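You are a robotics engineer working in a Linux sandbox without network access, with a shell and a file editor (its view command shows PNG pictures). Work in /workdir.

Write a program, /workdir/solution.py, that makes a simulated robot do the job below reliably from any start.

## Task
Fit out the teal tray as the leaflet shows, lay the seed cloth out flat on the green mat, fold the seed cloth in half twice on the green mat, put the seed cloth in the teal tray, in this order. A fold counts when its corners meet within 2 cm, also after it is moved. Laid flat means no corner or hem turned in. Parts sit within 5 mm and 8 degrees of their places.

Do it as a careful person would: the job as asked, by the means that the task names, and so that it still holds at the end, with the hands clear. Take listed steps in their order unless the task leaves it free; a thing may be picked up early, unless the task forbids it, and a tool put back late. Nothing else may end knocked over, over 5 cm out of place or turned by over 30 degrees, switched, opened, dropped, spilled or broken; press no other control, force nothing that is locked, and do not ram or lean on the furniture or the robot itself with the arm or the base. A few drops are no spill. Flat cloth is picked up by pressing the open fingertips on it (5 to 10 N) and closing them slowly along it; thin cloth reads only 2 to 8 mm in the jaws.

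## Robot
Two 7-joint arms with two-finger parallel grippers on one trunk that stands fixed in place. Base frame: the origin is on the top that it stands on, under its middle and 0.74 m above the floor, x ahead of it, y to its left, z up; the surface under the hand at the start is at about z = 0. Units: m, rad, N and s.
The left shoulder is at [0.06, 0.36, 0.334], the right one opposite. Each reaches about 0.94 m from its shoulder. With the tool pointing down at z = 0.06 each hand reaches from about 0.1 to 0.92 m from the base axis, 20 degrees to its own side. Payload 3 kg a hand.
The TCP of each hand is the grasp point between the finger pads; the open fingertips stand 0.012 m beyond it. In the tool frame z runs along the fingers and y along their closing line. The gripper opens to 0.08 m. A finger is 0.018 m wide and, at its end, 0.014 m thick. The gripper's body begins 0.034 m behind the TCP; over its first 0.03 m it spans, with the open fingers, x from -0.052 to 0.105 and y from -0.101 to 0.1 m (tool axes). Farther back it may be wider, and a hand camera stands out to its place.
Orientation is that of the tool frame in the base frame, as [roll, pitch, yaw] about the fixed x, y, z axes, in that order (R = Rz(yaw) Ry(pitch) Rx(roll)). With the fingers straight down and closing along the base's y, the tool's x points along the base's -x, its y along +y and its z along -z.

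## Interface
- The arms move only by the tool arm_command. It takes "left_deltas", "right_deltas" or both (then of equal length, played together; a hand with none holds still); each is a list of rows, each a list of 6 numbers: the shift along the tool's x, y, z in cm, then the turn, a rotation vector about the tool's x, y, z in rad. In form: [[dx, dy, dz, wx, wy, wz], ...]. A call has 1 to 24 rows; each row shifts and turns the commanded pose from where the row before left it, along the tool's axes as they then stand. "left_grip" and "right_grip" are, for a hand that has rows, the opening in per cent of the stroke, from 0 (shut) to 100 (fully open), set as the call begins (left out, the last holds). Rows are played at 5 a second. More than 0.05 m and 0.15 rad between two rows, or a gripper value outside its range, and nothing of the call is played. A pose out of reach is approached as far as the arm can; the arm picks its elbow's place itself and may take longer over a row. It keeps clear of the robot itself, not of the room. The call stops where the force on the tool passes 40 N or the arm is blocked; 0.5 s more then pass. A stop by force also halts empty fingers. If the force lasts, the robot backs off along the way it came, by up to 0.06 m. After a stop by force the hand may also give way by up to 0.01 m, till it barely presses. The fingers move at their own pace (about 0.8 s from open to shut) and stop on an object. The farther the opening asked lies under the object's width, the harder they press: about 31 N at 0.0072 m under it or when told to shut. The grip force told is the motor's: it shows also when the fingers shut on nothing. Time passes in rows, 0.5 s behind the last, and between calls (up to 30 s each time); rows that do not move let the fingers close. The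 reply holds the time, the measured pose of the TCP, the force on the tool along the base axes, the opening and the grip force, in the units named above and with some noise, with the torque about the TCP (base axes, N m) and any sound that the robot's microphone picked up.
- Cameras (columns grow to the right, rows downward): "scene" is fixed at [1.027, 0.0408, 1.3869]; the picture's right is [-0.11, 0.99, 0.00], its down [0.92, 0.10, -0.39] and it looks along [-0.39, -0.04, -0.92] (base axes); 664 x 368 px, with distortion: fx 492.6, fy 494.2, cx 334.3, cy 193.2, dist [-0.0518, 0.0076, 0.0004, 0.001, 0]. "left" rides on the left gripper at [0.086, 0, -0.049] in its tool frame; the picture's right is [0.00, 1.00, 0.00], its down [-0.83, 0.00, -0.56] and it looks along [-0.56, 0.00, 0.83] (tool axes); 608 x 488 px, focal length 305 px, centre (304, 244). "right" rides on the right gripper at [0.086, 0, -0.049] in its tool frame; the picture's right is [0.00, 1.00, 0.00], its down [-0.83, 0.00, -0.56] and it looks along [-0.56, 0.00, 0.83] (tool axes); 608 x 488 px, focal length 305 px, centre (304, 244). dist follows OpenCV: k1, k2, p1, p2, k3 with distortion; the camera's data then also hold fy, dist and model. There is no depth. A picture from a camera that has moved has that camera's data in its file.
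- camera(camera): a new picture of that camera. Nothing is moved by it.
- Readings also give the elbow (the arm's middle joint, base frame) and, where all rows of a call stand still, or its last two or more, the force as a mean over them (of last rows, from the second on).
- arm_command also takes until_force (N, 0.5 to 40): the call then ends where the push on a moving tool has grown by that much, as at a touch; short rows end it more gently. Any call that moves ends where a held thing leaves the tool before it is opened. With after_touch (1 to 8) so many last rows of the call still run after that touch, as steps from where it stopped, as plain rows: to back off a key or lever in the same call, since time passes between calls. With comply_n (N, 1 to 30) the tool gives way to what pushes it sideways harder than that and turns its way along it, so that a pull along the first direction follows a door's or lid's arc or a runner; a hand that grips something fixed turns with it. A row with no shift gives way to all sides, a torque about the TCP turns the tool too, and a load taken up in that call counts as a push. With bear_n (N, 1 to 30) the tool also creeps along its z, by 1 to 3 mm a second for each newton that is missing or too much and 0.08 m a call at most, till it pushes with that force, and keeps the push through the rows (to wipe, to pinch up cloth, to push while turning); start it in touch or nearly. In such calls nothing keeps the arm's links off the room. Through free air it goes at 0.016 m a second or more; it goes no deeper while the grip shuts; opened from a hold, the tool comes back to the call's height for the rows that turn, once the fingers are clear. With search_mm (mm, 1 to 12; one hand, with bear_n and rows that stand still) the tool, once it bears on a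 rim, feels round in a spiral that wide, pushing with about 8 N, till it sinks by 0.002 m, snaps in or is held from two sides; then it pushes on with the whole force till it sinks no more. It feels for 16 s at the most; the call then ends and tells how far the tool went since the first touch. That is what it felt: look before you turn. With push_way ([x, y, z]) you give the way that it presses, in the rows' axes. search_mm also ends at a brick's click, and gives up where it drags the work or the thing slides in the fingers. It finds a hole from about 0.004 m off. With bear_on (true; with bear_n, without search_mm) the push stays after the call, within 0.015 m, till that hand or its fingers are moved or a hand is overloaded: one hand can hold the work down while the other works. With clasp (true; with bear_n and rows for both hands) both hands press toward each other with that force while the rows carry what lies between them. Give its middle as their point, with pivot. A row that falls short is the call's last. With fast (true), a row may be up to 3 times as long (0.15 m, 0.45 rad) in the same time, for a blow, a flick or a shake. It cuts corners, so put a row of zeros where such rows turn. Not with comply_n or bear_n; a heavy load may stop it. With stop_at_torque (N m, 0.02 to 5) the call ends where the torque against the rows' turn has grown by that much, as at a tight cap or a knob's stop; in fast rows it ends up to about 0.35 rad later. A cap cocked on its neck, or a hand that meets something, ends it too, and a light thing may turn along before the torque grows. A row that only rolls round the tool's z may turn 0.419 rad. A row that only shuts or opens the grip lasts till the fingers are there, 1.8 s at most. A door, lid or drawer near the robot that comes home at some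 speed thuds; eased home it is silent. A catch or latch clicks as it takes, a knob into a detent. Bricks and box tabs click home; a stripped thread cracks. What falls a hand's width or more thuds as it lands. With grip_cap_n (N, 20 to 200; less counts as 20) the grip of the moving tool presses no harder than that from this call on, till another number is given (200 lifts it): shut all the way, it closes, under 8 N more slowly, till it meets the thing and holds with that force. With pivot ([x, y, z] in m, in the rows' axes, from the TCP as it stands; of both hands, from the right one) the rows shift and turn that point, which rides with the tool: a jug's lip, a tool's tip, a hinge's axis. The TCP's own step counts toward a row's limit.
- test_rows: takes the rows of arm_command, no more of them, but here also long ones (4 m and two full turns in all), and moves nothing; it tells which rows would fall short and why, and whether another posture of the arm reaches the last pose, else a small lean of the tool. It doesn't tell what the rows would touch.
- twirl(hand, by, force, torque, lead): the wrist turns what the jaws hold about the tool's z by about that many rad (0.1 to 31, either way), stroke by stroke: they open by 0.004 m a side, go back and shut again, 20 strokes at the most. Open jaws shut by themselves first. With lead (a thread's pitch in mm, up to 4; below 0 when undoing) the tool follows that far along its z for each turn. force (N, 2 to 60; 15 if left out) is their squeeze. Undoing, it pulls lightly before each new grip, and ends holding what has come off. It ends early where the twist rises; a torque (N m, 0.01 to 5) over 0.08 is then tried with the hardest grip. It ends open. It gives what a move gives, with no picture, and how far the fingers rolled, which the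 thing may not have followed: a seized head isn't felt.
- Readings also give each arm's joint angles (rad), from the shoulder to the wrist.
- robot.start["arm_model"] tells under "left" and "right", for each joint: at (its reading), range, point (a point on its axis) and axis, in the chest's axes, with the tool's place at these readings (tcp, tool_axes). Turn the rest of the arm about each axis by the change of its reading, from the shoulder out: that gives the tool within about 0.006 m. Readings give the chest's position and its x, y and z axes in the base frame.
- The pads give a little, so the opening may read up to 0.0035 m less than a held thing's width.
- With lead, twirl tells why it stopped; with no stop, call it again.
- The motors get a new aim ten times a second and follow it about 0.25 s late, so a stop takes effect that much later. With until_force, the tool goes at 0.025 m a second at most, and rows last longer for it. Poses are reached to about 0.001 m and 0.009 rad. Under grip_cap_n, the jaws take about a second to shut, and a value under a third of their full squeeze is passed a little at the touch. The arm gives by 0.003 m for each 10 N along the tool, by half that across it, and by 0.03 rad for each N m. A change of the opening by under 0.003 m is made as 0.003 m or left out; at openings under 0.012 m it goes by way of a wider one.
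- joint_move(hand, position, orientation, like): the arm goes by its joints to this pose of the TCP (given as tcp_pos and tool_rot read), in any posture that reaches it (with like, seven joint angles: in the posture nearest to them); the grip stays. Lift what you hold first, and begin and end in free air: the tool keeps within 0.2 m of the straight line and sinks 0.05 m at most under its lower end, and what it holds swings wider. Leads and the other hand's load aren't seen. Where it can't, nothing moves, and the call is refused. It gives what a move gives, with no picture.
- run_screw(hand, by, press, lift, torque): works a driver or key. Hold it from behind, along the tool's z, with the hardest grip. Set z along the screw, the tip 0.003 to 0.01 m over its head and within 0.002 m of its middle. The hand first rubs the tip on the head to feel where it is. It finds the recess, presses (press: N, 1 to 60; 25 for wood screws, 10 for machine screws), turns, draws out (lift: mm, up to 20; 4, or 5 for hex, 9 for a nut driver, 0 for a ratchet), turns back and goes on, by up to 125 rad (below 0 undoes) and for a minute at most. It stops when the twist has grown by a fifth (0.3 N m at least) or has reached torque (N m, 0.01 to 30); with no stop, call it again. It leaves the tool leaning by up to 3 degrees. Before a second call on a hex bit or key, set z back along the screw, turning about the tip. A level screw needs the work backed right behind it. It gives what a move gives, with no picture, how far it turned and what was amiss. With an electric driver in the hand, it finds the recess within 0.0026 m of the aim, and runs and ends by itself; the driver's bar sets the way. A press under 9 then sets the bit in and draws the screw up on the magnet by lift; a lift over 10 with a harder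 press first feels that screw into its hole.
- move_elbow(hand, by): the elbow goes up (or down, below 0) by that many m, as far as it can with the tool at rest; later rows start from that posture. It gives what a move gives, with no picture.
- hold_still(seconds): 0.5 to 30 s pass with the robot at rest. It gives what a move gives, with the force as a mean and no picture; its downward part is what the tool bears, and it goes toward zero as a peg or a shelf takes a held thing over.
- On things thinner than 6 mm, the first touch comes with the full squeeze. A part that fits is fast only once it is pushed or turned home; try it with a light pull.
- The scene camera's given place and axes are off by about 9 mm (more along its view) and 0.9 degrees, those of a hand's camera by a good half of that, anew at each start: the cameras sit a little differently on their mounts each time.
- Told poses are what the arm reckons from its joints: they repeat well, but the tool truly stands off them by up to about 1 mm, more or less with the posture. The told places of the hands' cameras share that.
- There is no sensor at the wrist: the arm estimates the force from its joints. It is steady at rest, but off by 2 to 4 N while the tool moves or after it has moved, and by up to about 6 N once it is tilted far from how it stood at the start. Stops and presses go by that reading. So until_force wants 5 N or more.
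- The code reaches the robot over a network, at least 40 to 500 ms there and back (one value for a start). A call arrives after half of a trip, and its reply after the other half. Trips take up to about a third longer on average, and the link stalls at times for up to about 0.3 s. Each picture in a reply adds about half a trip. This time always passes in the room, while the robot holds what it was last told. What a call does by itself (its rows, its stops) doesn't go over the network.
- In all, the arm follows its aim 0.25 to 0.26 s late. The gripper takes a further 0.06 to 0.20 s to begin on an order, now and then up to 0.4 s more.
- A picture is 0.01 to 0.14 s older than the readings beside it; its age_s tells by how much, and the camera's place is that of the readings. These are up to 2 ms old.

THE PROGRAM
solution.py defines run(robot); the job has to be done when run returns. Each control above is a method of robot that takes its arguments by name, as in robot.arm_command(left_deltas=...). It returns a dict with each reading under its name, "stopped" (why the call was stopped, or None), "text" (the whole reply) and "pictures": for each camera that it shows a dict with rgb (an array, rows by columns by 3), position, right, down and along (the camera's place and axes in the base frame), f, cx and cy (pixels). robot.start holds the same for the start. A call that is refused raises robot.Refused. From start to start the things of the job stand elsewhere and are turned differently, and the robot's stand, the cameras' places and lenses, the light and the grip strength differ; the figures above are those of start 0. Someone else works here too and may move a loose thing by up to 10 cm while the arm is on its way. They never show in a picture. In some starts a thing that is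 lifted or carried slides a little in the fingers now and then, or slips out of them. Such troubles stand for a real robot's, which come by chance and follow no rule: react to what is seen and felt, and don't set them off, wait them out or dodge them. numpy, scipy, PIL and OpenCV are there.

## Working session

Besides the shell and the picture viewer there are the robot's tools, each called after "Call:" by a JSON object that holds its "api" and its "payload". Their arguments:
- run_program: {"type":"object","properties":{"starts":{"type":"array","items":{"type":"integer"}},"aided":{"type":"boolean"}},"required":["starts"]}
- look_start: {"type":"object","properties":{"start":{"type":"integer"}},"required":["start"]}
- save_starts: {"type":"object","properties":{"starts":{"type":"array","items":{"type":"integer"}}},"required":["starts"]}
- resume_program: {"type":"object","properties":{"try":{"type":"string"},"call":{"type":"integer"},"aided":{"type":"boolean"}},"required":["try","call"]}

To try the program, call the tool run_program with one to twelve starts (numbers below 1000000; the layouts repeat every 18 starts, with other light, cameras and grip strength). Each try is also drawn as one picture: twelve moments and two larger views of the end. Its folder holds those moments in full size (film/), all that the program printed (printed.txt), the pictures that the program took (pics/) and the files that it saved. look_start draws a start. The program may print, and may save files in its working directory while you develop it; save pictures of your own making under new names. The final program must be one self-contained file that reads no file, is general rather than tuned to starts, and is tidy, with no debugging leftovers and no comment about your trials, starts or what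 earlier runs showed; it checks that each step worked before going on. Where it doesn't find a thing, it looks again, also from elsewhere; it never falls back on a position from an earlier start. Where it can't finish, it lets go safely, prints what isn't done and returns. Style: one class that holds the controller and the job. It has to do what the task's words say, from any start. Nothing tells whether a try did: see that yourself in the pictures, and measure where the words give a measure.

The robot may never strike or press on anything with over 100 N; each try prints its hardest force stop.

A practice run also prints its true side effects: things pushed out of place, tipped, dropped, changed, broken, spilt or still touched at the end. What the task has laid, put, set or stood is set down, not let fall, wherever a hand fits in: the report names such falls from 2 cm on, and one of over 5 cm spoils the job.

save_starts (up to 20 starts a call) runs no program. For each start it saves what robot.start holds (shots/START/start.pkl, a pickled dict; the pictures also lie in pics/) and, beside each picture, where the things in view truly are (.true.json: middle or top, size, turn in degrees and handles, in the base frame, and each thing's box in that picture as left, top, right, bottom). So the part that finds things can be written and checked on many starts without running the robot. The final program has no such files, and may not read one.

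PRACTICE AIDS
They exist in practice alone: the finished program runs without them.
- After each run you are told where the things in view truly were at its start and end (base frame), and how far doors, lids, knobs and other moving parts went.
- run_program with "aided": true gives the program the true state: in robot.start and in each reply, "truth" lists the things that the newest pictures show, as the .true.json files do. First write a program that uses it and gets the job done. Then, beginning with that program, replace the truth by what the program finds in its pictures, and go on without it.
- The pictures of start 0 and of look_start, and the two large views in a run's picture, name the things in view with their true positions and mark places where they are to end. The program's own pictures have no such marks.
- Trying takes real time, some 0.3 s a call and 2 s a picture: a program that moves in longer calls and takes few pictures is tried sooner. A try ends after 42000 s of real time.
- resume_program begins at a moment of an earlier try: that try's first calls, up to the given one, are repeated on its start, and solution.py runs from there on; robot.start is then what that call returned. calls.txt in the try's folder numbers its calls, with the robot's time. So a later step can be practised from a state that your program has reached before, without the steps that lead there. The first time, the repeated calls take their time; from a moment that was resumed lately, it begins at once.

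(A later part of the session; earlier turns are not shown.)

```bash
cd /workdir && cat src/e_class.py
```

```text
# ---------------------------------------------------------------- room for the hands

def hand_points(p):
    """Points on the hand's body and camera at a pose."""
    local = [np.array(list(product(*(np.linspace(a, b, n) for a, b, n in zip(low, high, counts)))))
             for (low, high), counts in zip(HAND_BOXES, ((3, 9, 3), (7, 3, 3)))]
    return p[:3] + np.vstack(local) @ tool_axes(p).T


def finger_points(p, opening):
    """Points on the ends of the two fingers at a pose."""
    spans = [sign * (opening / 2 + thick) for sign in (-1, 1) for thick in (0.0, 0.007, 0.014)]
    return p[:3] + np.array(list(product((-0.009, 0.0, 0.009), spans, (TIP,)))) @ tool_axes(p).T


def beyond_box(points, place, size):
    """Roughly how far points are beside an upright box."""
    return (np.abs((points[:, :2] - place[:2]) @ turned(place[3])[:2, :2]) - np.array(size[:2]) / 2).max(1)


def shoulder(hand):
    return np.array([0.06, 0.36 * SIDE[hand]])


def arm_of(hand, p):
    """From the shoulder to the wrist, as seen from above."""
    return p[:2] - 0.3 * tool_axes(p)[:2, 2] - shoulder(hand)


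def in_reach(hand, p, margin=0.3):
    """Whether the wrist gets to a pose, and the last joint is in range there."""
    arm = arm_of(hand, p)
    twist = SIDE[hand] * (p[3] - heading(arm))
    return REACH[0] < np.linalg.norm(arm) < REACH[1] and -3.64 + margin < twist < 2.07 - margin


def label_hand(*places):
    """The hand, and its pitch, that reaches a standing label most easily at some places."""
    return min((max(abs(np.linalg.norm(arm_of(hand, pose(p, 0.0, p[3], lean))) - 0.54) for p in places) + 0.1 * abs(lean), hand, lean)
               for hand in HANDS for lean in (-0.2, -0.1, 0.0, 0.1, 0.2))[1:]


def gap_between(left, right):
    """Roughly the least room between the two hands and forearms."""
    hands, arms = [], []
    for hand, p in zip(HANDS, (left, right)):
        hands.append(hand_points(p))
        wrist = p[:3] - 0.31 * tool_axes(p)[:, 2]
        back = shoulder(hand) - wrist[:2]
        rise = np.interp(np.linalg.norm(back), (0.35, 0.6, 0.8), (1.3, 0.6, 0.15))
        forearm = [wrist + at(unit(back) * d, rise * max(d - 0.09, 0.0)) for d in np.linspace(0, 0.33, 12)]
        housing = wrist + at(0.088 * unit(back) + 0.055 * left_of(unit(back)), 0.0)
        arms.append(np.vstack([np.linspace(p[:3] - 0.13 * tool_axes(p)[:, 2], wrist, 7), forearm, housing]))

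    def least(a, b):
        return np.linalg.norm(a[:, None] - b, axis=-1).min()

    return min(least(*hands) - 0.005, least(*arms) - 0.115,
               least(hands[0], arms[1]) - 0.06, least(hands[1], arms[0]) - 0.06)


def tilt(side, yaw, thickness, opening):
    """The roll that has the fingertip on one side so much higher than the other."""
    return np.sign(cross(way(yaw), side)) * thickness / (max(opening, 0.016) + 0.014)


def closing(opening):
    """The openings by which the jaws close slowly."""
    return [*np.linspace(opening, 0.0055, round(opening / 0.009) + 1), 0.0]


def hem_grip(hem, inward, yaw):
    """A pinch across a hem: one fingertip stays on the cloth while the other scrapes the hem up to it."""
    stages = [(pose(hem + (HEM_DEPTH - gap / 2) * inward, TIP + 0.01, yaw), gap) for gap in closing(HEM_OPENING)]
    return SimpleNamespace(pose=stages[0][0], opening=HEM_OPENING, stages=stages, astride=False)


def plain_grip(point, yaw, edge=None, pitch=0.0, opening=HEM_OPENING, height=0.0):
    """A pinch that gathers the cloth from both sides; it is astride where both fingertips stand beside the cloth."""
    p = pose(point, TIP + 0.01 + height, yaw, pitch)
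    astride = edge is not None and not any(encloses(edge, tip) for tip in finger_points(p, opening + 0.006))
    return SimpleNamespace(pose=p, opening=opening, stages=[(p, gap) for gap in closing(opening)], astride=astride)


def stroke_to(hem, outward, yaw):
    """The poses of a stroke out over a hem, each with its opening.

    The inner fingertip stays where it is, and the outer one glides a layer higher.
    """
    return [(pose(hem + (opening / 2 - SWEEP_DEPTH) * outward, TIP + 0.003, yaw, 0.0, tilt(outward, yaw, 0.0026, opening)), opening)
            for opening in np.linspace(0.0, STROKE, 4)]


class Trouble(Exception):
    """A step of the job did not work."""


class Slip(Trouble):
    """A hand lost what it held."""


class SproutingTrayJob:
    """The controller and the job."""

    def __init__(self, robot):
        self.robot = robot
        self.state = robot.start
        self.aim = {hand: np.zeros(6) for hand in HANDS}
        self.aim = {hand: self.measured(hand) for hand in HANDS}
        self.gains = {hand: np.ones(3, np.float32) for hand in HANDS}
        self.mounts = {hand: np.zeros(6) for hand in HANDS}
        self.mat = self.leaflet = self.tray = self.board = self.label = self.clearance = None
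        self.laths = []
        self.misses = []
        self.done = 0

    # ------------------------------------------------------------ motion

    def measured(self, hand):
        axes = Rotation.from_euler("xyz", self.state[hand + "_tool_rot"]).as_matrix()
        pitch, roll, yaw = Rotation.from_matrix(axes @ FLIP).as_euler("yxz")
        p = self.state[hand + "_tcp_pos"]
        return pose(p, p[2], self.aim[hand][3] + wrap(yaw - self.aim[hand][3]), -pitch, roll)

    def width(self, hand):
        return self.state[hand + "_gripper_width"]

    def force(self, hand):
        return np.array(self.state.get(hand + "_mean force", self.state[hand + "_force"]))

    def move(self, paths, step=0.045, opening=None, rest=0, **options):
        """Move hands together through their poses; returns why they were stopped, if they were.

        Cloth that settles in the jaws stops a call as if it had left them; the move then goes on.
        """
        if opening is not None:
            options.update({hand + "_grip": float(np.clip(100 * opening / STROKE, 0, 100)) for hand in paths})
        for _ in range(GIVE_UP):
            paths = self.play(in_steps({hand: np.vstack([self.aim[hand], path]) for hand, path in paths.items()}, step), rest, options)
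            if "left the tool" not in (self.state["stopped"] or "") or not all(map(self.holds, paths)):
                break
        return self.state["stopped"]

    def play(self, lines, rest, options):
        """Play lines of poses row by row; returns what is left of them after a stop."""
        rows = {hand: [self.row(a, b) for a, b in zip(line, line[1:])] + [[0.0] * 6] * rest for hand, line in lines.items()}
        last = len(next(iter(lines.values()))) - 1
        for first in range(0, last + rest, ROWS):
            self.state = self.robot.arm_command(**{hand + "_deltas": rows[hand][first:first + ROWS] for hand in lines}, **options)
            end, settled = min(first + ROWS, last), rest and first + ROWS > last
            for hand, line in lines.items():
                reached = self.measured(hand)
                astray = np.linalg.norm((reached - line[end])[:3]) > (0.002 if settled else 0.008)
                self.aim[hand] = reached if astray or self.state["stopped"] or "bear_n" in options else line[end]
            offs = np.max([np.linalg.norm((line - self.aim[hand])[:, :3], axis=1) for hand, line in lines.items()], 0)
            if self.state["stopped"] or offs[end] > 0.03:
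                end = min(first + offs[min(first, last):end + 1].argmin() + 1, last)
                break
        return {hand: line[end:] for hand, line in lines.items()}

    @staticmethod
    def row(start, end):
        axes = tool_axes(start)
        turn = Rotation.from_matrix(axes.T @ tool_axes(end)).as_rotvec()
        return [float(v) for v in (*(100 * (end - start)[:3] @ axes), *turn)]

    def holds(self, hand):
        return self.width(hand) > 0.0008

    def carry(self, paths, **options):
        """Move hands that hold something, and go no further if they lose it, are stopped or fall short."""
        stopped = self.move(paths, **options)
        if not all(map(self.holds, paths)):
            raise Slip("what was held slipped from the fingers")
        short = max(np.linalg.norm((np.atleast_2d(path)[-1] - self.aim[hand])[:3]) for hand, path in paths.items())
        if (stopped or short > 0.02) and "until_force" not in options:
            raise Trouble(stopped or "a hand could not get to its place")

    def stay(self, hands, rows=1, **options):
        return self.move({hand: self.aim[hand] for hand in hands}, rest=rows - 1, **options)

    def unwind(self):
        """Bring raised arms that have wound themselves round at the shoulder back to their plain posture."""
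        for hand, p in self.aim.items():
            if abs(self.state[hand + "_joint angles"][2]) > 0.55 and p[2] > 0.16:
                out = SIDE[hand] * heading(arm_of(hand, p))
                try:
                    self.state = self.robot.joint_move(
                        hand=hand, position=p[:3].tolist(), like=[-out, 0.0, 0.0, 2.2, 0.0, 1.0, SIDE[hand] * p[3] - out],
                        orientation=Rotation.from_matrix(tool_axes(p)).as_euler("xyz").tolist())
                except self.robot.Refused:
                    continue

    def look(self, hand):
        return self.corrected(make_view(self.robot.camera(camera=hand)["pictures"][hand], hand, self.width(hand)))

    def corrected(self, view):
        view.rgb = np.where(view.rgb.min(-1, keepdims=True) > 250, view.rgb, view.rgb * self.gains[view.hand])
        return remounted(view, self.mounts[view.hand])

    def boxes(self, skip=None):
        """The rigid things on the table, as places and sizes of boxes that stand on it."""
        boxes = [(lath, (*LATH[:2], lath_ends(lath)[:, 2].max() + LATH[2] / 2)) for lath in self.laths if lath is not skip]
        if self.board is not None:
            boxes += [(self.board, BOARD)] + [(beside(self.board, (x, 0.0), 0.0), (0.008, BOARD[1], 0.016)) for x in RIBS]
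            boxes.append((beside(self.board, HOLDER, 0.0), (0.01, 0.022, 0.028)))
        if self.tray is not None:
            boxes += [(self.tray, (*TRAY[:2], TRAY_FLOOR)), (beside(self.tray, POCKET, 0.0), (0.014, 0.026, 0.034))]
            for sign in (-1, 1):
                boxes += [(beside(self.tray, (0.113 * sign, 0.0), 0.0), (0.004, *TRAY[1:])),
                          (beside(self.tray, (0.0, 0.113 * sign), 0.0), (TRAY[0], 0.004, TRAY[2]))]
        if self.label is not None and self.label is not skip:
            boxes.append((self.label, (0.01, PLATE[1], self.label[2] + PLATE[2] / 2)))
        return boxes

    def room_at(self, p, opening=None, skip=None):
        """The least room between a hand and the rigid things; its fingers count if an opening is given."""
        points = hand_points(p) if opening is None else np.vstack([hand_points(p), finger_points(p, opening)])
        rooms = [points[:, 1].min() - (self.mat[1] - 0.65)]
        if self.leaflet is not None:
            ahead = points[:, :2] @ self.leaflet.normal - self.leaflet.depth + 0.48 * points[:, 2]
            aside = np.abs(points[:, 1] - self.mat[1]) - 0.28
            rooms.append(np.max([0.9 * ahead, aside, points[:, 2] - 0.27], 0).min())
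        rooms += [np.maximum(beyond_box(points, place, size), points[:, 2] - size[2]).min() for place, size in self.boxes(skip)]
        return min(rooms)

    # ------------------------------------------------------------ finding the way about

    def survey(self):
        """Find the mat, and calibrate both cameras on its edges."""
        self.move({hand: camera_pose((0.44, 0.24 * SIDE[hand]), 0.40, 0.0, -0.3) for hand in HANDS}, opening=STROKE)
        views = [self.look(hand) for hand in HANDS]
        mat = locate_mat(views)
        if mat is None:
            raise Trouble("the green mat was not found")
        for ahead, aside, z, yaw in ((0.0, 0.26, 0.27, 1.57), (0.15, 0.2, 0.32, 2.6)):
            self.move({hand: camera_pose(mat[:2] + [ahead, aside * SIDE[hand]], z, -yaw * SIDE[hand], -0.1)
                       for hand in HANDS})
            views += [self.look(hand) for hand in HANDS]
        self.gains, self.mounts, self.mat, share = calibrate(views, mat)
```

```bash
cd /workdir && cat src/f_parts.py
```

```text
        self.leaflet = locate_leaflet([self.corrected(view) for view in views[2:4]], self.mat)

    def table(self, pitch=0.004):
        return table_grid((0.16, self.mat[1] - 0.64), (self.mat[0] + 0.27, self.mat[1] + 0.56), pitch)

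    def seat(self, slot):
        return beside(self.tray, (0.0, slot), TRAY_FLOOR + LATH[2] / 2)

    def look_round(self, wider=0.0):
        """Find the tray, the board, the laths and the free part of the mat, from three sides; returns the views."""
        self.rise(HANDS)
        views = []
        for x, aside, z, yaw, pitch in ((0.41, 0.38, 0.33, 0.4, -0.2), (0.5, 0.47, 0.33, 1.57, -0.15), (0.66, 0.25, 0.31, 2.8, -0.1)):
            self.move({hand: camera_pose((x, self.mat[1] + max(aside - wider, 0.25) * SIDE[hand]), z + wider / 2, -yaw * SIDE[hand], pitch)
                       for hand in HANDS}, opening=STROKE)
            views += [self.look(hand) for hand in HANDS]
            self.unwind()
        grid = self.table()
        allowed = np.ones(grid.shape[:2], np.float32)
        if self.leaflet is not None:
            allowed[(grid @ self.leaflet.normal < self.leaflet.depth) & (np.abs(grid[..., 1] - self.mat[1]) < 0.24)] = 0
        self.tray = locate_tray(views[0::2], grid)
        self.board = locate_board(views[1::2], grid[:-15])
        self.laths = locate_laths(views, grid, allowed, [] if self.tray is None else [self.seat(slot) for slot in SLOTS])
        green = np.any([sample(mat_mask(view.rgb).astype(np.float32), project(view, at(grid, 0.0))) > 0.5 for view in views], 0)
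        taken = (covered(grid - self.mat[:2], self.mat[2], np.full(2, self.mat[3] - 0.02), 0.004) > 0.5) & ~green
        self.clearance = 0.004 * cv2.distanceTransform((~taken).astype(np.uint8), cv2.DIST_L2, 3)
        PARTS(self)
        return views

    def clear_of_cloth(self, spots):
        """How far spots are from whatever lay on the mat at the last look round."""
        return sample(self.clearance, (spots - self.table()[0, 0])[..., ::-1] / 0.004, 1.0)

    def see_tray(self, hand):
        """Find the tray afresh from above; returns the view."""
        for z in (0.27, 0.37, 0.3):
            self.travel(hand, camera_pose(beside(self.tray, (-0.06, 0.0), 0.0), z, self.tray[3], -0.25))
            view = self.look(hand)
            tray = locate_tray([view], self.table())
            if tray is not None:
                moved, self.tray = np.linalg.norm((tray - self.tray)[:2]), tray
                TRAYERR(self)
                if moved < 0.02:
                    return view
        raise Trouble("the tray was not found")

    def tray_stayed(self, hand):
        """Whether the tray is still where it was seen."""
        tray, share = fit_tray([self.look(hand)], self.tray)
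        NOTE('   stayed', np.round((tray - self.tray)[[0, 1, 3]] * 1000, 1), round(share, 2))
        ahead, aside = (tray - self.tray)[:2] @ turned(self.tray[3])[:2, :2]
        return share > 0.3 and abs(ahead) < 0.01 and abs(aside) < 0.004

    # ------------------------------------------------------------ moving rigid things

    def rise(self, hands):
        low = {hand: raised(self.aim[hand], SAFE_HEIGHT - self.aim[hand][2]) for hand in hands
               if self.aim[hand][2] < SAFE_HEIGHT - 0.03}
        if low:
            self.move(low, step=0.03)

    def travel(self, hand, goal):
        """Take one hand to a pose by a way that is clear of the table's things, and park the other."""
        other, start = OTHER[hand], self.aim[hand]
        holding = self.width(hand) < STROKE - 0.01 and self.state[hand + "_grasp_force"] > 5
        self.rise([other])
        parked = pose((0.5, self.mat[1] + SIDE[other] * 0.53 + 0.03), 0.38, -0.3 * SIDE[other])
        if np.linalg.norm(self.aim[other] - parked) > 0.02:
            self.move({other: parked})
        ends = [raised(p, max(SAFE_HEIGHT - p[2], 0.0)) for p in (start, goal)]
        lane = [shifted(p, (0.46 - p[0], SIDE[hand] * max(-0.29 - SIDE[hand] * p[1], 0.0))) if p[0] < 0.46 else p for p in ends]
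        path = [ends[0], *lane, ends[1], goal]
        if np.linalg.norm((goal - start)[:2]) < 0.12 and min(start[2], goal[2]) > 0.1:
            path = [goal]
        path = [p for p, before in zip(path, [start] + path) if np.linalg.norm(p - before) > 1e-4] or [goal]
        (self.carry if holding else self.move)({hand: path}, step=0.035, rest=1)
        if np.linalg.norm(self.aim[hand] - goal) > 0.004:
            self.move({hand: raised(self.aim[hand], max(0.2 - self.aim[hand][2], 0.0))})
            self.unwind()
            self.move({hand: [ends[1], goal]}, step=0.025, rest=1)
        if np.linalg.norm(self.aim[hand] - goal) > 0.004:
            raise Trouble("the " + hand + " hand could not get to its place")

    def lower(self, hand, goal, clear):
        """Bring a hand down to a pose, feeling its way over the last stretch; returns by how much it fell short."""
        if self.aim[hand][2] > goal[2] + clear + 0.002 and self.move({hand: raised(goal, clear)}, step=0.02):
            return clear
        for _ in range(4):
            before = self.measured(hand)[2]
            self.move({hand: goal}, step=0.004, until_force=7)
            if self.measured(hand)[2] - goal[2] < 0.006 or before - self.measured(hand)[2] < 0.003:
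                break
        LOG('lowered', self, [hand])
        return self.measured(hand)[2] - goal[2]

    def release(self, hand, opening):
        self.stay([hand], 1, opening=opening)
        self.move({hand: shifted(raised(self.aim[hand], 0.06), -0.06 * tool_axes(self.aim[hand])[:2, 2])}, step=0.02)

    def set_down(self, hand):
        """Lower whatever a hand holds on to the mat, and let it go."""
        place = pose(self.mat[:2] + [0.03, 0.06 * SIDE[hand]], TIP + 0.004, self.aim[hand][3])
        self.move({hand: [raised(self.aim[hand], max(0.22 - self.aim[hand][2], 0.0)), raised(place, max(self.aim[hand][2], 0.2))]})
        self.lower(hand, pose(self.aim[hand], place[2], *self.aim[hand][3:]), 0.1)
        self.release(hand, min(self.width(hand) + 0.03, STROKE))

    # ------------------------------------------------------------ the laths

    def lath_grips(self, hand, lath, offsets):
        """The ways in which a hand can take a lath, the best first; an offset puts its middle ahead of the fingers."""
        grips, boxes = [], self.boxes(lath)
        jaws = ((0.046, 0.0), (0.039, 0.0), (0.032, 0.0), (0.036, 0.005), (0.036, -0.005))
        for turns, offset, (opening, aside) in product(range(-2, 3), offsets, jaws):
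            place = pose(lath, lath[2], lath[3] + turns * np.pi, lath[4] * (-1) ** turns)
            p = bringing(pose((offset, aside), 0.0, 0.0), place)
            if not in_reach(hand, p):
                continue
            tips = finger_points(p, opening)
            floor = max([0.001] + [size[2] for box, size in boxes if beyond_box(tips, box, size).min() < 0.0025])
            depth = min(p[2] - floor - 0.0015, 0.003)
            bite = depth + (0.006 if abs(lath[5]) < 0.25 else 0.003 if abs(lath[5]) < 1.0 else 0.009)
            p[2] += TIP - depth
            missed = sum(np.linalg.norm((miss - p)[:2]) < 0.012 for miss in self.misses)
            if self.room_at(p, skip=lath) > 0.008 and self.room_at(raised(p, 0.1), STROKE) > 0.008 and bite > -0.001:
                worth = 100 * bite + 10 * opening - 20 * abs(aside) - 2 * abs(offset) - 0.05 * abs(p[3] + SIDE[hand] * 0.9) - 0.4 * missed
                grips.append(SimpleNamespace(pose=p, opening=opening, bite=bite, worth=worth,
                                             held=pose((offset, 0.0), depth - TIP, 0.0)))
        return sorted(grips, key=lambda grip: -grip.worth)

    def seating_grips(self, lath):
        """The grips with which the left hand can put a lath straight into the tray."""
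        grips = self.lath_grips("left", lath, (0.04,)) if abs(lath[5]) < 0.3 and abs(lath[4]) < 0.04 else []
        return [grip for grip in grips if grip.bite > 0.007 and np.linalg.norm(grip.pose[:2] - shoulder("left")) < 0.75]

    def take_lath(self, hand, lath, grip):
        """Take a lath, after a last look at it from just above."""
        self.move({hand: self.aim[hand]}, opening=STROKE)
        self.travel(hand, raised(grip.pose, 0.1))
        view = self.look(hand)
        now, share = fit_lath([view], [yellowness(view)], lath, [0.01, 0.01, FIXED, 0.05, FIXED, FIXED], (16, 8, 4, 2))
        NOTE('   hover', hand, np.round((now - lath)[[0, 1, 3]] * 1000, 1), round(share, 2), 'bite %.1f open %.0f s %.0f' % (grip.bite * 1000, grip.opening * 1000, grip.held[0] * 1000))
        if share < 0.25 or np.linalg.norm((now - lath)[:2]) > 0.025:
            raise Trouble("the lath is no longer where it was seen")
        goal = shifted(grip.pose, now - lath) + [0, 0, 0, now[3] - lath[3], 0, 0]
        goal[:2] += (turned(now[3] - lath[3]) - np.eye(3))[:2, :2] @ (grip.pose - lath)[:2]
        self.stay([hand], 1, opening=grip.opening)
        short = self.lower(hand, goal, 0.025)
        if short < grip.bite - 0.0015:
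            self.stay([hand], 1, opening=0.0)
            LOG('shut', self, [hand])
            self.move({hand: raised(self.aim[hand], 0.008)}, step=0.004)
            if 0.008 < self.width(hand) < 0.029:
                self.laths = [other for other in self.laths if other is not lath]
                self.carry({hand: raised(self.aim[hand], 0.06)}, step=0.02)
                LOG('lifted', self, [hand])
                return grip.held - [0, 0, max(short, 0.0), 0, 0, 0]
        self.misses.append(grip.pose)
        self.release(hand, grip.opening)
        raise Trouble("a lath could not be taken")

    def free_place(self, hand, held):
        """Where on the mat a hand can lay its lath for the left hand."""
        places = np.array([pose(self.mat[:2] + [x, y], LATH[2] / 2, yaw)
                           for x, y, yaw in product(*[np.arange(-0.165, 0.17, 0.015)] * 2, np.pi / 4 * np.arange(-4, 5))])
        along, across = (places[:, None, :2] + np.linspace(-0.109, 0.109, 9)[:, None] * way(places[:, 3] + turn).T[:, None]
                         for turn in (0.0, np.pi / 2))
        own, hands = self.clear_of_cloth(along), self.clear_of_cloth(across)
        worth = (np.minimum(own.min(1), 0.07) + 0.01 * np.minimum(hands / 0.02, 1).sum(1)
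                 - 0.003 * np.abs(places[:, 3] - self.aim[hand][3]) - 0.1 * np.abs(places[:, 1] - self.mat[1] - 0.08))
        for k in np.argsort(-worth):
            if (own[k].min() < 0.02 or np.abs(along[k] - self.mat[:2]).max() > self.mat[3] / 2 - 0.03
                    or any(beyond_box(along[k], box, size).min() < 0.05 for box, size in self.boxes())):
                continue
            p = bringing(held, places[k])
            if in_reach(hand, p) and self.room_at(p) > 0.003 and self.seating_grips(places[k]):
                return places[k]
        raise Trouble("there is no room on the mat for a lath")

    def lay_lath(self, hand, held):
        """Lay a held lath flat on the mat; returns its place. One that is held on edge is then tipped over."""
        place = self.free_place(hand, held)
        goal = bringing(held, place)
        NOTE('   stage', np.round(place, 3), np.round(goal, 3))
        if self.width(hand) > 0.017:
            self.travel(hand, raised(goal, 0.1))
            self.lower(hand, raised(goal, -0.002), 0.018)
        else:
            side = left_of(way(goal[3])) * np.sign(cross(way(goal[3]), self.mat[:2] - goal[:2]) or 1.0)
            goal = shifted(goal, -0.018 * side)
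            self.travel(hand, raised(goal, 0.1))
            self.lower(hand, raised(goal, 0.004), 0.018)
            self.stay([hand], 1, opening=0.05)
            start = pose(goal, TIP + 0.018, goal[3])
            self.move({hand: [start, shifted(start, 0.036 * side)]}, step=0.006, rest=1)
        self.release(hand, 0.05)
        return place

    def lath_in_hand(self, hand, held):
        """How a lath lies in a hand, seen against the mat, or None if its end is out of sight."""
        self.carry({hand: shifted(self.aim[hand], -0.2 * left_of(way(self.tray[3])))}, rest=1)
        view = seen_from_hand(self.look(hand), self.measured(hand))
        image = yellowness(view)
        points = np.linspace([-0.095, 0, 0], [-0.03, 0, 0], 131) + [0, 0, held[2]]
        yellow = sample(image, project(view, points)[None])[0] > 0.3
        if yellow[:12].any() or not yellow.any():
            return None
        guess = held + [points[yellow.argmax(), 0] + LATH[0] / 2 - held[0], 0, 0, 0, 0, 0]
        now, share = fit_lath([view], [image], guess, [0.01, 0.001, 0.002, FIXED, 0.05, FIXED], (24, 10, 5, 3), LATH - [0.001, 0.0013, 0.001])
        NOTE('   in hand', np.round(now * 1000, 1), round(share, 2), round(held[2] * 1000, 1))
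        return now * [1, 0, 1, 0, 1, 0] if share > 0.4 else None

    def seat_lath(self, held, slot):
        """Lower the left hand's lath into a slot."""
        hand = "left"
        for _ in range(3):
            self.see_tray(hand)
            now = self.lath_in_hand(hand, held)
            if now is None:
                break
            goal = bringing(now, self.seat(slot))
            self.carry({hand: [raised(goal, 0.12), raised(goal, 0.07)]}, step=0.03, rest=1)
            if self.tray_stayed(hand):
                short = self.lower(hand, raised(goal, -0.003), 0.04) - 0.003
                NOTE('   short %.1f' % (short * 1000))
                if short < 0.005 and self.holds(hand):
                    self.release(hand, 0.031)
                    return
            self.carry({hand: raised(self.aim[hand], 0.05)}, step=0.02)
        self.lay_lath(hand, held)

    def bring_lath(self, loose, slot):
        """Bring the handiest of the loose laths into a slot, by way of the mat if need be."""
        direct = [(grip.worth, lath, grip) for lath in loose for grip in self.seating_grips(lath)[:1]]
        if not direct:
            options = [(grip.worth - 2 * np.linalg.norm(lath[:2] - self.mat[:2]) - np.linalg.norm(lath[:2] - shoulder(hand)), hand, lath, grip)
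                       for lath in loose for hand in HANDS for grip in self.lath_grips(hand, lath, np.arange(-0.09, 0.091, 0.015))[:1]]
            if not options:
                raise Trouble("no loose lath can be reached")
            _, hand, lath, grip = max(options, key=lambda option: option[0])
            lath = self.lay_lath(hand, self.take_lath(hand, lath, grip))
            direct = [(0.0, lath, self.seating_grips(lath)[0])]
        _, lath, grip = max(direct, key=lambda option: option[0])
        held = self.take_lath("left", lath, grip)
        if self.width("left") > 0.019:
            self.seat_lath(held, slot)
        else:
            self.lay_lath("left", held)

    def fit_laths(self):
        """Fill the tray's four slots."""
        failures = 0
        for _ in range(ROUNDS):
            self.look_round(0.07 * (failures % 3))
            try:
                if self.tray is None:
                    raise Trouble("the tray was not found")
                self.label = None if self.board is None else beside(self.board, HOLDER, BOARD[2] + PLATE_HEIGHT)
                slots = [slot_of(lath, self.tray) for lath in self.laths]
                empty = [slot for slot in SLOTS if slot not in slots]
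                if not empty:
                    return
                self.bring_lath([lath for lath, slot in zip(self.laths, slots) if slot is None], empty[0])
                failures = 0
            except Trouble as trouble:
                NOTE('TROUBLE', trouble)
                failures += 1
                if failures > GIVE_UP: raise
        raise Trouble("the laths are not all in their slots")

    # ------------------------------------------------------------ the label

    def see_label(self, hand, label, lean, height):
        """Look from above at a label that should stand at a place; returns where it stands, or None."""
        self.travel(hand, raised(pose(label, label[2], label[3], lean), height))
        place, share = fit_label(self.look(hand), label, [0.006, 0.006, FIXED, 0.05, FIXED, FIXED], 0.034)
        NOTE('   label', np.round(place * 1000, 1), round(share, 2), [(t['centre'], t['yaw'], t['tilt']) for t in TRUE(self, 'white seed label')])
        return place if share > 0.5 else None

    def take_label(self, hand, lean):
        """Take the label by the edges of its plate; returns its place in the hand."""
        self.move({hand: self.aim[hand]}, opening=STROKE)
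        for height in (0.09, 0.05):
            place = self.see_label(hand, self.label, lean, height)
            if place is None:
                raise Trouble("the label was not found")
            self.label = place
        held = pose((0.0, 0.0), -0.004, 0.0, lean)
        if self.lower(hand, bringing(held, place), 0.03) < 0.005:
            self.stay([hand], 1, opening=0.0)
            LOG('shut', self, [hand])
            if abs(self.width(hand) - PLATE[1]) < 0.006:
                self.label = None
                self.carry({hand: raised(self.aim[hand], 0.035)}, step=0.008)
                return held
        self.release(hand, STROKE)
        raise Trouble("the label could not be taken")

    def seat_label(self, hand, held):
        """Lower a held label into the tray's pocket."""
        for _ in range(5):
            self.see_tray(hand)
            seat = beside(self.tray, POCKET, POCKET_FLOOR + PLATE_HEIGHT)
            self.carry({hand: [raised(bringing(held, seat), z) for z in (0.09, 0.042)]}, step=0.025, rest=1)
            view = self.look(hand)
            now, share = fit_label(seen_from_hand(view, self.measured(hand)), held, [0.002, 0.001, 0.002, 0.05, 0.1, 0.02], 0.0)
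            pocket = locate_pocket(view, self.tray)
            NOTE('   in hand', np.round(now * 1000, 1).tolist(), round(share, 2), None if pocket is None else np.round((pocket - seat[:2]) * 1000, 1))
            held = now if share > 0.5 else held
            if pocket is not None:
                seat[:2] = pocket
                goal = bringing(held, seat)
                self.carry({hand: raised(goal, 0.032)}, step=0.005, rest=1)
                if self.lower(hand, raised(goal, -0.005), 0.04) > 0.012:
                    self.stay([hand], 3, bear_n=12, search_mm=4, push_way=(-UP @ tool_axes(goal)).tolist())
                    LOG('searched', self, [hand])
                    self.lower(hand, pose(self.aim[hand], goal[2] - 0.005, *goal[3:]), 0.04)
                NOTE('   short %.1f' % ((self.measured(hand)[2] - goal[2]) * 1000))
                if abs(self.measured(hand)[2] - goal[2]) < 0.0042 and self.holds(hand):
                    self.release(hand, 0.07)
                    self.label = seat
                    return
            self.carry({hand: raised(self.aim[hand], 0.04)}, step=0.01)
        raise Trouble("the label would not go into the pocket")

    def fallen_grips(self, hand, label):
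        """The ways in which a hand can take the fallen label by two edges, of its stake or beside it; the best first."""
        grips = []
        spots = [((-offset, 0.0), 0.0, STAKE[1]) for offset in (0.046, 0.036, 0.028)]
        spots += [((0.0, aside), np.pi / 2, PLATE[2]) for aside in (0.02, -0.02)]
        for turns, pitch, (spot, turn, width) in product(range(-2, 3), (0.0, 0.32, -0.32), spots):
            turn += turns * np.pi
            point = label[:3] + turned(*label[3:])[:, :2] @ spot
            p = backed(pose(point, point[2] - PLATE[0] / 2 + 0.007 * abs(pitch), label[3] + turn, pitch), TIP)
            held = np.array([*(label - p)[:3] @ tool_axes(p) @ FLIP, -turn, pitch, 0.0])
            room = min(self.room_at(raised(p, 0.004), width + 0.012), self.room_at(backed(p, 0.024), width + 0.036))
            missed = sum(np.linalg.norm((miss - p)[:2]) < 0.006 for miss in self.misses)
            if in_reach(hand, p) and room > 0.0005:
                worth = (20 * held[0] * (hand == "right") - 40 * spot[0] - 0.1 * abs(p[3] + SIDE[hand] * 0.9)
                         - 10 * abs(pitch) - 4 * missed)
                grips.append(SimpleNamespace(pose=p, held=held, width=width, worth=worth))
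        return sorted(grips, key=lambda grip: -grip.worth)

    def take_fallen(self, hand, label):
        """Take the fallen label with the fingertips just clear of what it lies on; returns its place in the hand."""
        grip = self.fallen_grips(hand, label)[0]
        self.move({hand: self.aim[hand]}, opening=STROKE)
        self.travel(hand, raised(grip.pose, 0.09))
        view = self.look(hand)
        now, share = fit_fallen_label([view], [whiteness(view)], label, [0.006, 0.006, FIXED, 0.1, FIXED, FIXED])
        NOTE('   hover label', hand, np.round(now * 1000).tolist(), round(share, 2), grip.held[:2].round(3), [(t['centre'], t['yaw'], t['tilt']) for t in TRUE(self, 'white seed label')])
        if share < 0.3:
            raise Trouble("the label is no longer where it was seen")
        self.stay([hand], 1, opening=grip.width + 0.012)
        goal = bringing(grip.held, pose(now, now[2], now[3]))
        self.lower(hand, raised(goal, max(-0.007, TIP - 0.002 - goal[2])), 0.025)
        self.stay([hand], 2)
        LOG('down', self, [hand])
        self.move({hand: pose(self.aim[hand], self.measured(hand)[2], *goal[3:])}, rest=1)
        for gap in (grip.width + 0.003, grip.width - 0.001, 0.0):
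            self.stay([hand], 2, opening=gap)
        self.move({hand: raised(self.aim[hand], 0.01)}, step=0.004)
        LOG('lifted', self, [hand]); FULL(self, 'stake', hand)
        if abs(self.width(hand) - grip.width) > 0.005:
            self.misses.append(grip.pose)
            self.release(hand, grip.width + 0.012)
            raise Trouble("the fallen label could not be taken")
        return grip.held

    def can_pass(self, label):
        """Whether the fallen label lies flat, and so that the right hand can take its stake with the plate ahead."""
        grips = self.fallen_grips("right", label)[:1]
        return np.abs(label[4:]).max() < 0.08 and any(grip.held[0] > 0.04 and not grip.held[4] for grip in grips)

    def lay_label(self, hand, held):
        """Lay the label on a free part of the mat, ready for the right hand; returns its place."""
        places = np.array([pose(self.mat[:2] + [x, y], PLATE[0] / 2, yaw)
                           for x, y, yaw in product(*[np.arange(-0.12, 0.13, 0.02)] * 2, held[3] + np.pi / 4 * np.arange(-4, 5))])
        room = self.clear_of_cloth(places[:, None, :2] + np.linspace(-0.09, 0.0, 4)[:, None] * way(places[:, 3]).T[:, None])
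        worth = np.minimum(room.min(1), 0.08) + 0.05 * places[:, 0] - 0.003 * np.abs(places[:, 3] - held[3] - self.aim[hand][3])
        for place in places[np.argsort(-worth)]:
            goal = bringing(held, place)
            if in_reach(hand, goal) and self.room_at(goal, STROKE) > 0.003 and self.can_pass(place):
                self.travel(hand, raised(goal, 0.1))
                self.lower(hand, raised(goal, 0.001), 0.025)
                self.release(hand, self.width(hand) + 0.012)
                return np.append(place[:3], [wrap(place[3]), 0.0, 0.0])
        raise Trouble("there is no room on the mat for the label")

    def pass_label(self, label):
        """Pick up the fallen label and pass it to the left hand, which takes its plate; returns its place in that hand."""
        if not self.can_pass(label):
            options = [(grip.worth - 5 * abs(np.linalg.norm(arm_of(hand, grip.pose)) - 0.6), hand)
                       for hand in HANDS for grip in self.fallen_grips(hand, label)[:1]]
            if not options:
                raise Trouble("the fallen label cannot be reached")
            hand = max(options)[1]
            label = self.lay_label(hand, self.take_fallen(hand, label))
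        given = pose(self.take_fallen("right", label), PLATE[0] / 2 - TIP, 0.0)
        held = pose((0.0, 0.0), -0.004, 0.0, -0.2)
        offer, take = (bringing(place, pose(self.mat[:2] + [0.06, 0.08], 0.22, side * np.pi / 2, -np.pi / 4 + 0.1 * side))
                       for place, side in ((given, 1), (held, -1)))
        upright = pose(offer, offer[2], offer[3])
        self.travel("right", upright)
        self.unwind()
        self.carry({"right": offer})
        self.move({"left": [backed(take, 0.14), backed(take, 0.05)]}, opening=STROKE, rest=1)
        self.carry({"right": offer})
        if self.move({"left": take}, step=0.01, rest=1) or np.linalg.norm((self.aim["left"] - take)[:3]) > 0.004:
            raise Trouble("the hands could not meet")
        for gap in (PLATE[1] + 0.004, 0.0):
            self.stay(["left"], 2, opening=gap)
        LOG('passing', self); NOTE('   joints', *[self.state[h + '_joint angles'] for h in HANDS])
        self.stay(["right"], 2, opening=STAKE[1] + 0.012)
        self.move({"right": [backed(offer, 0.06), shifted(raised(upright, 0.05), (0.0, -0.16))]}, step=0.02)
        self.carry({"left": pose(take[:2] + [0.0, 0.08], take[2], take[3])})
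        return held

    def bring_label(self, fallen):
        """Bring the label to the tray's pocket, from where it has fallen or else from its holder on the board."""
        if fallen is not None:
            hand, self.label = "left", None
            held = self.pass_label(fallen)
        else:
            self.label = beside(self.board, HOLDER, BOARD[2] + PLATE_HEIGHT)
            hand, lean = label_hand(self.label, beside(self.tray, POCKET, 0.0))
            held = self.take_label(hand, lean)
        NOTE('   label by', hand)
        self.seat_label(hand, held)

    def label_is_seated(self):
        seat = beside(self.tray, POCKET, POCKET_FLOOR + PLATE_HEIGHT)
        hand, lean = label_hand(seat)
        self.label = seat if any(self.see_label(hand, seat, lean, height) is not None for height in (0.08, 0.05)) else None
        return self.label is not None

    def fit_label(self):
        """Stand the label in the tray's pocket."""
        fallen = None
        for attempt in range(1, 2 * GIVE_UP):
            try:
                if self.tray is None or (self.board is None and fallen is None):
                    raise Trouble("the tray or the board was not found")
                if attempt > 1 and fallen is None and self.label_is_seated():
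                    return
                self.bring_label(fallen)
                if self.label_is_seated():
                    return
            except Trouble as trouble:
                NOTE('TROUBLE', trouble)
                self.withdraw()
            fallen = locate_fallen_label(self.look_round(0.07 * (attempt % 3)), self.table(0.002))
        raise Trouble("the label is not in the tray's pocket")
```

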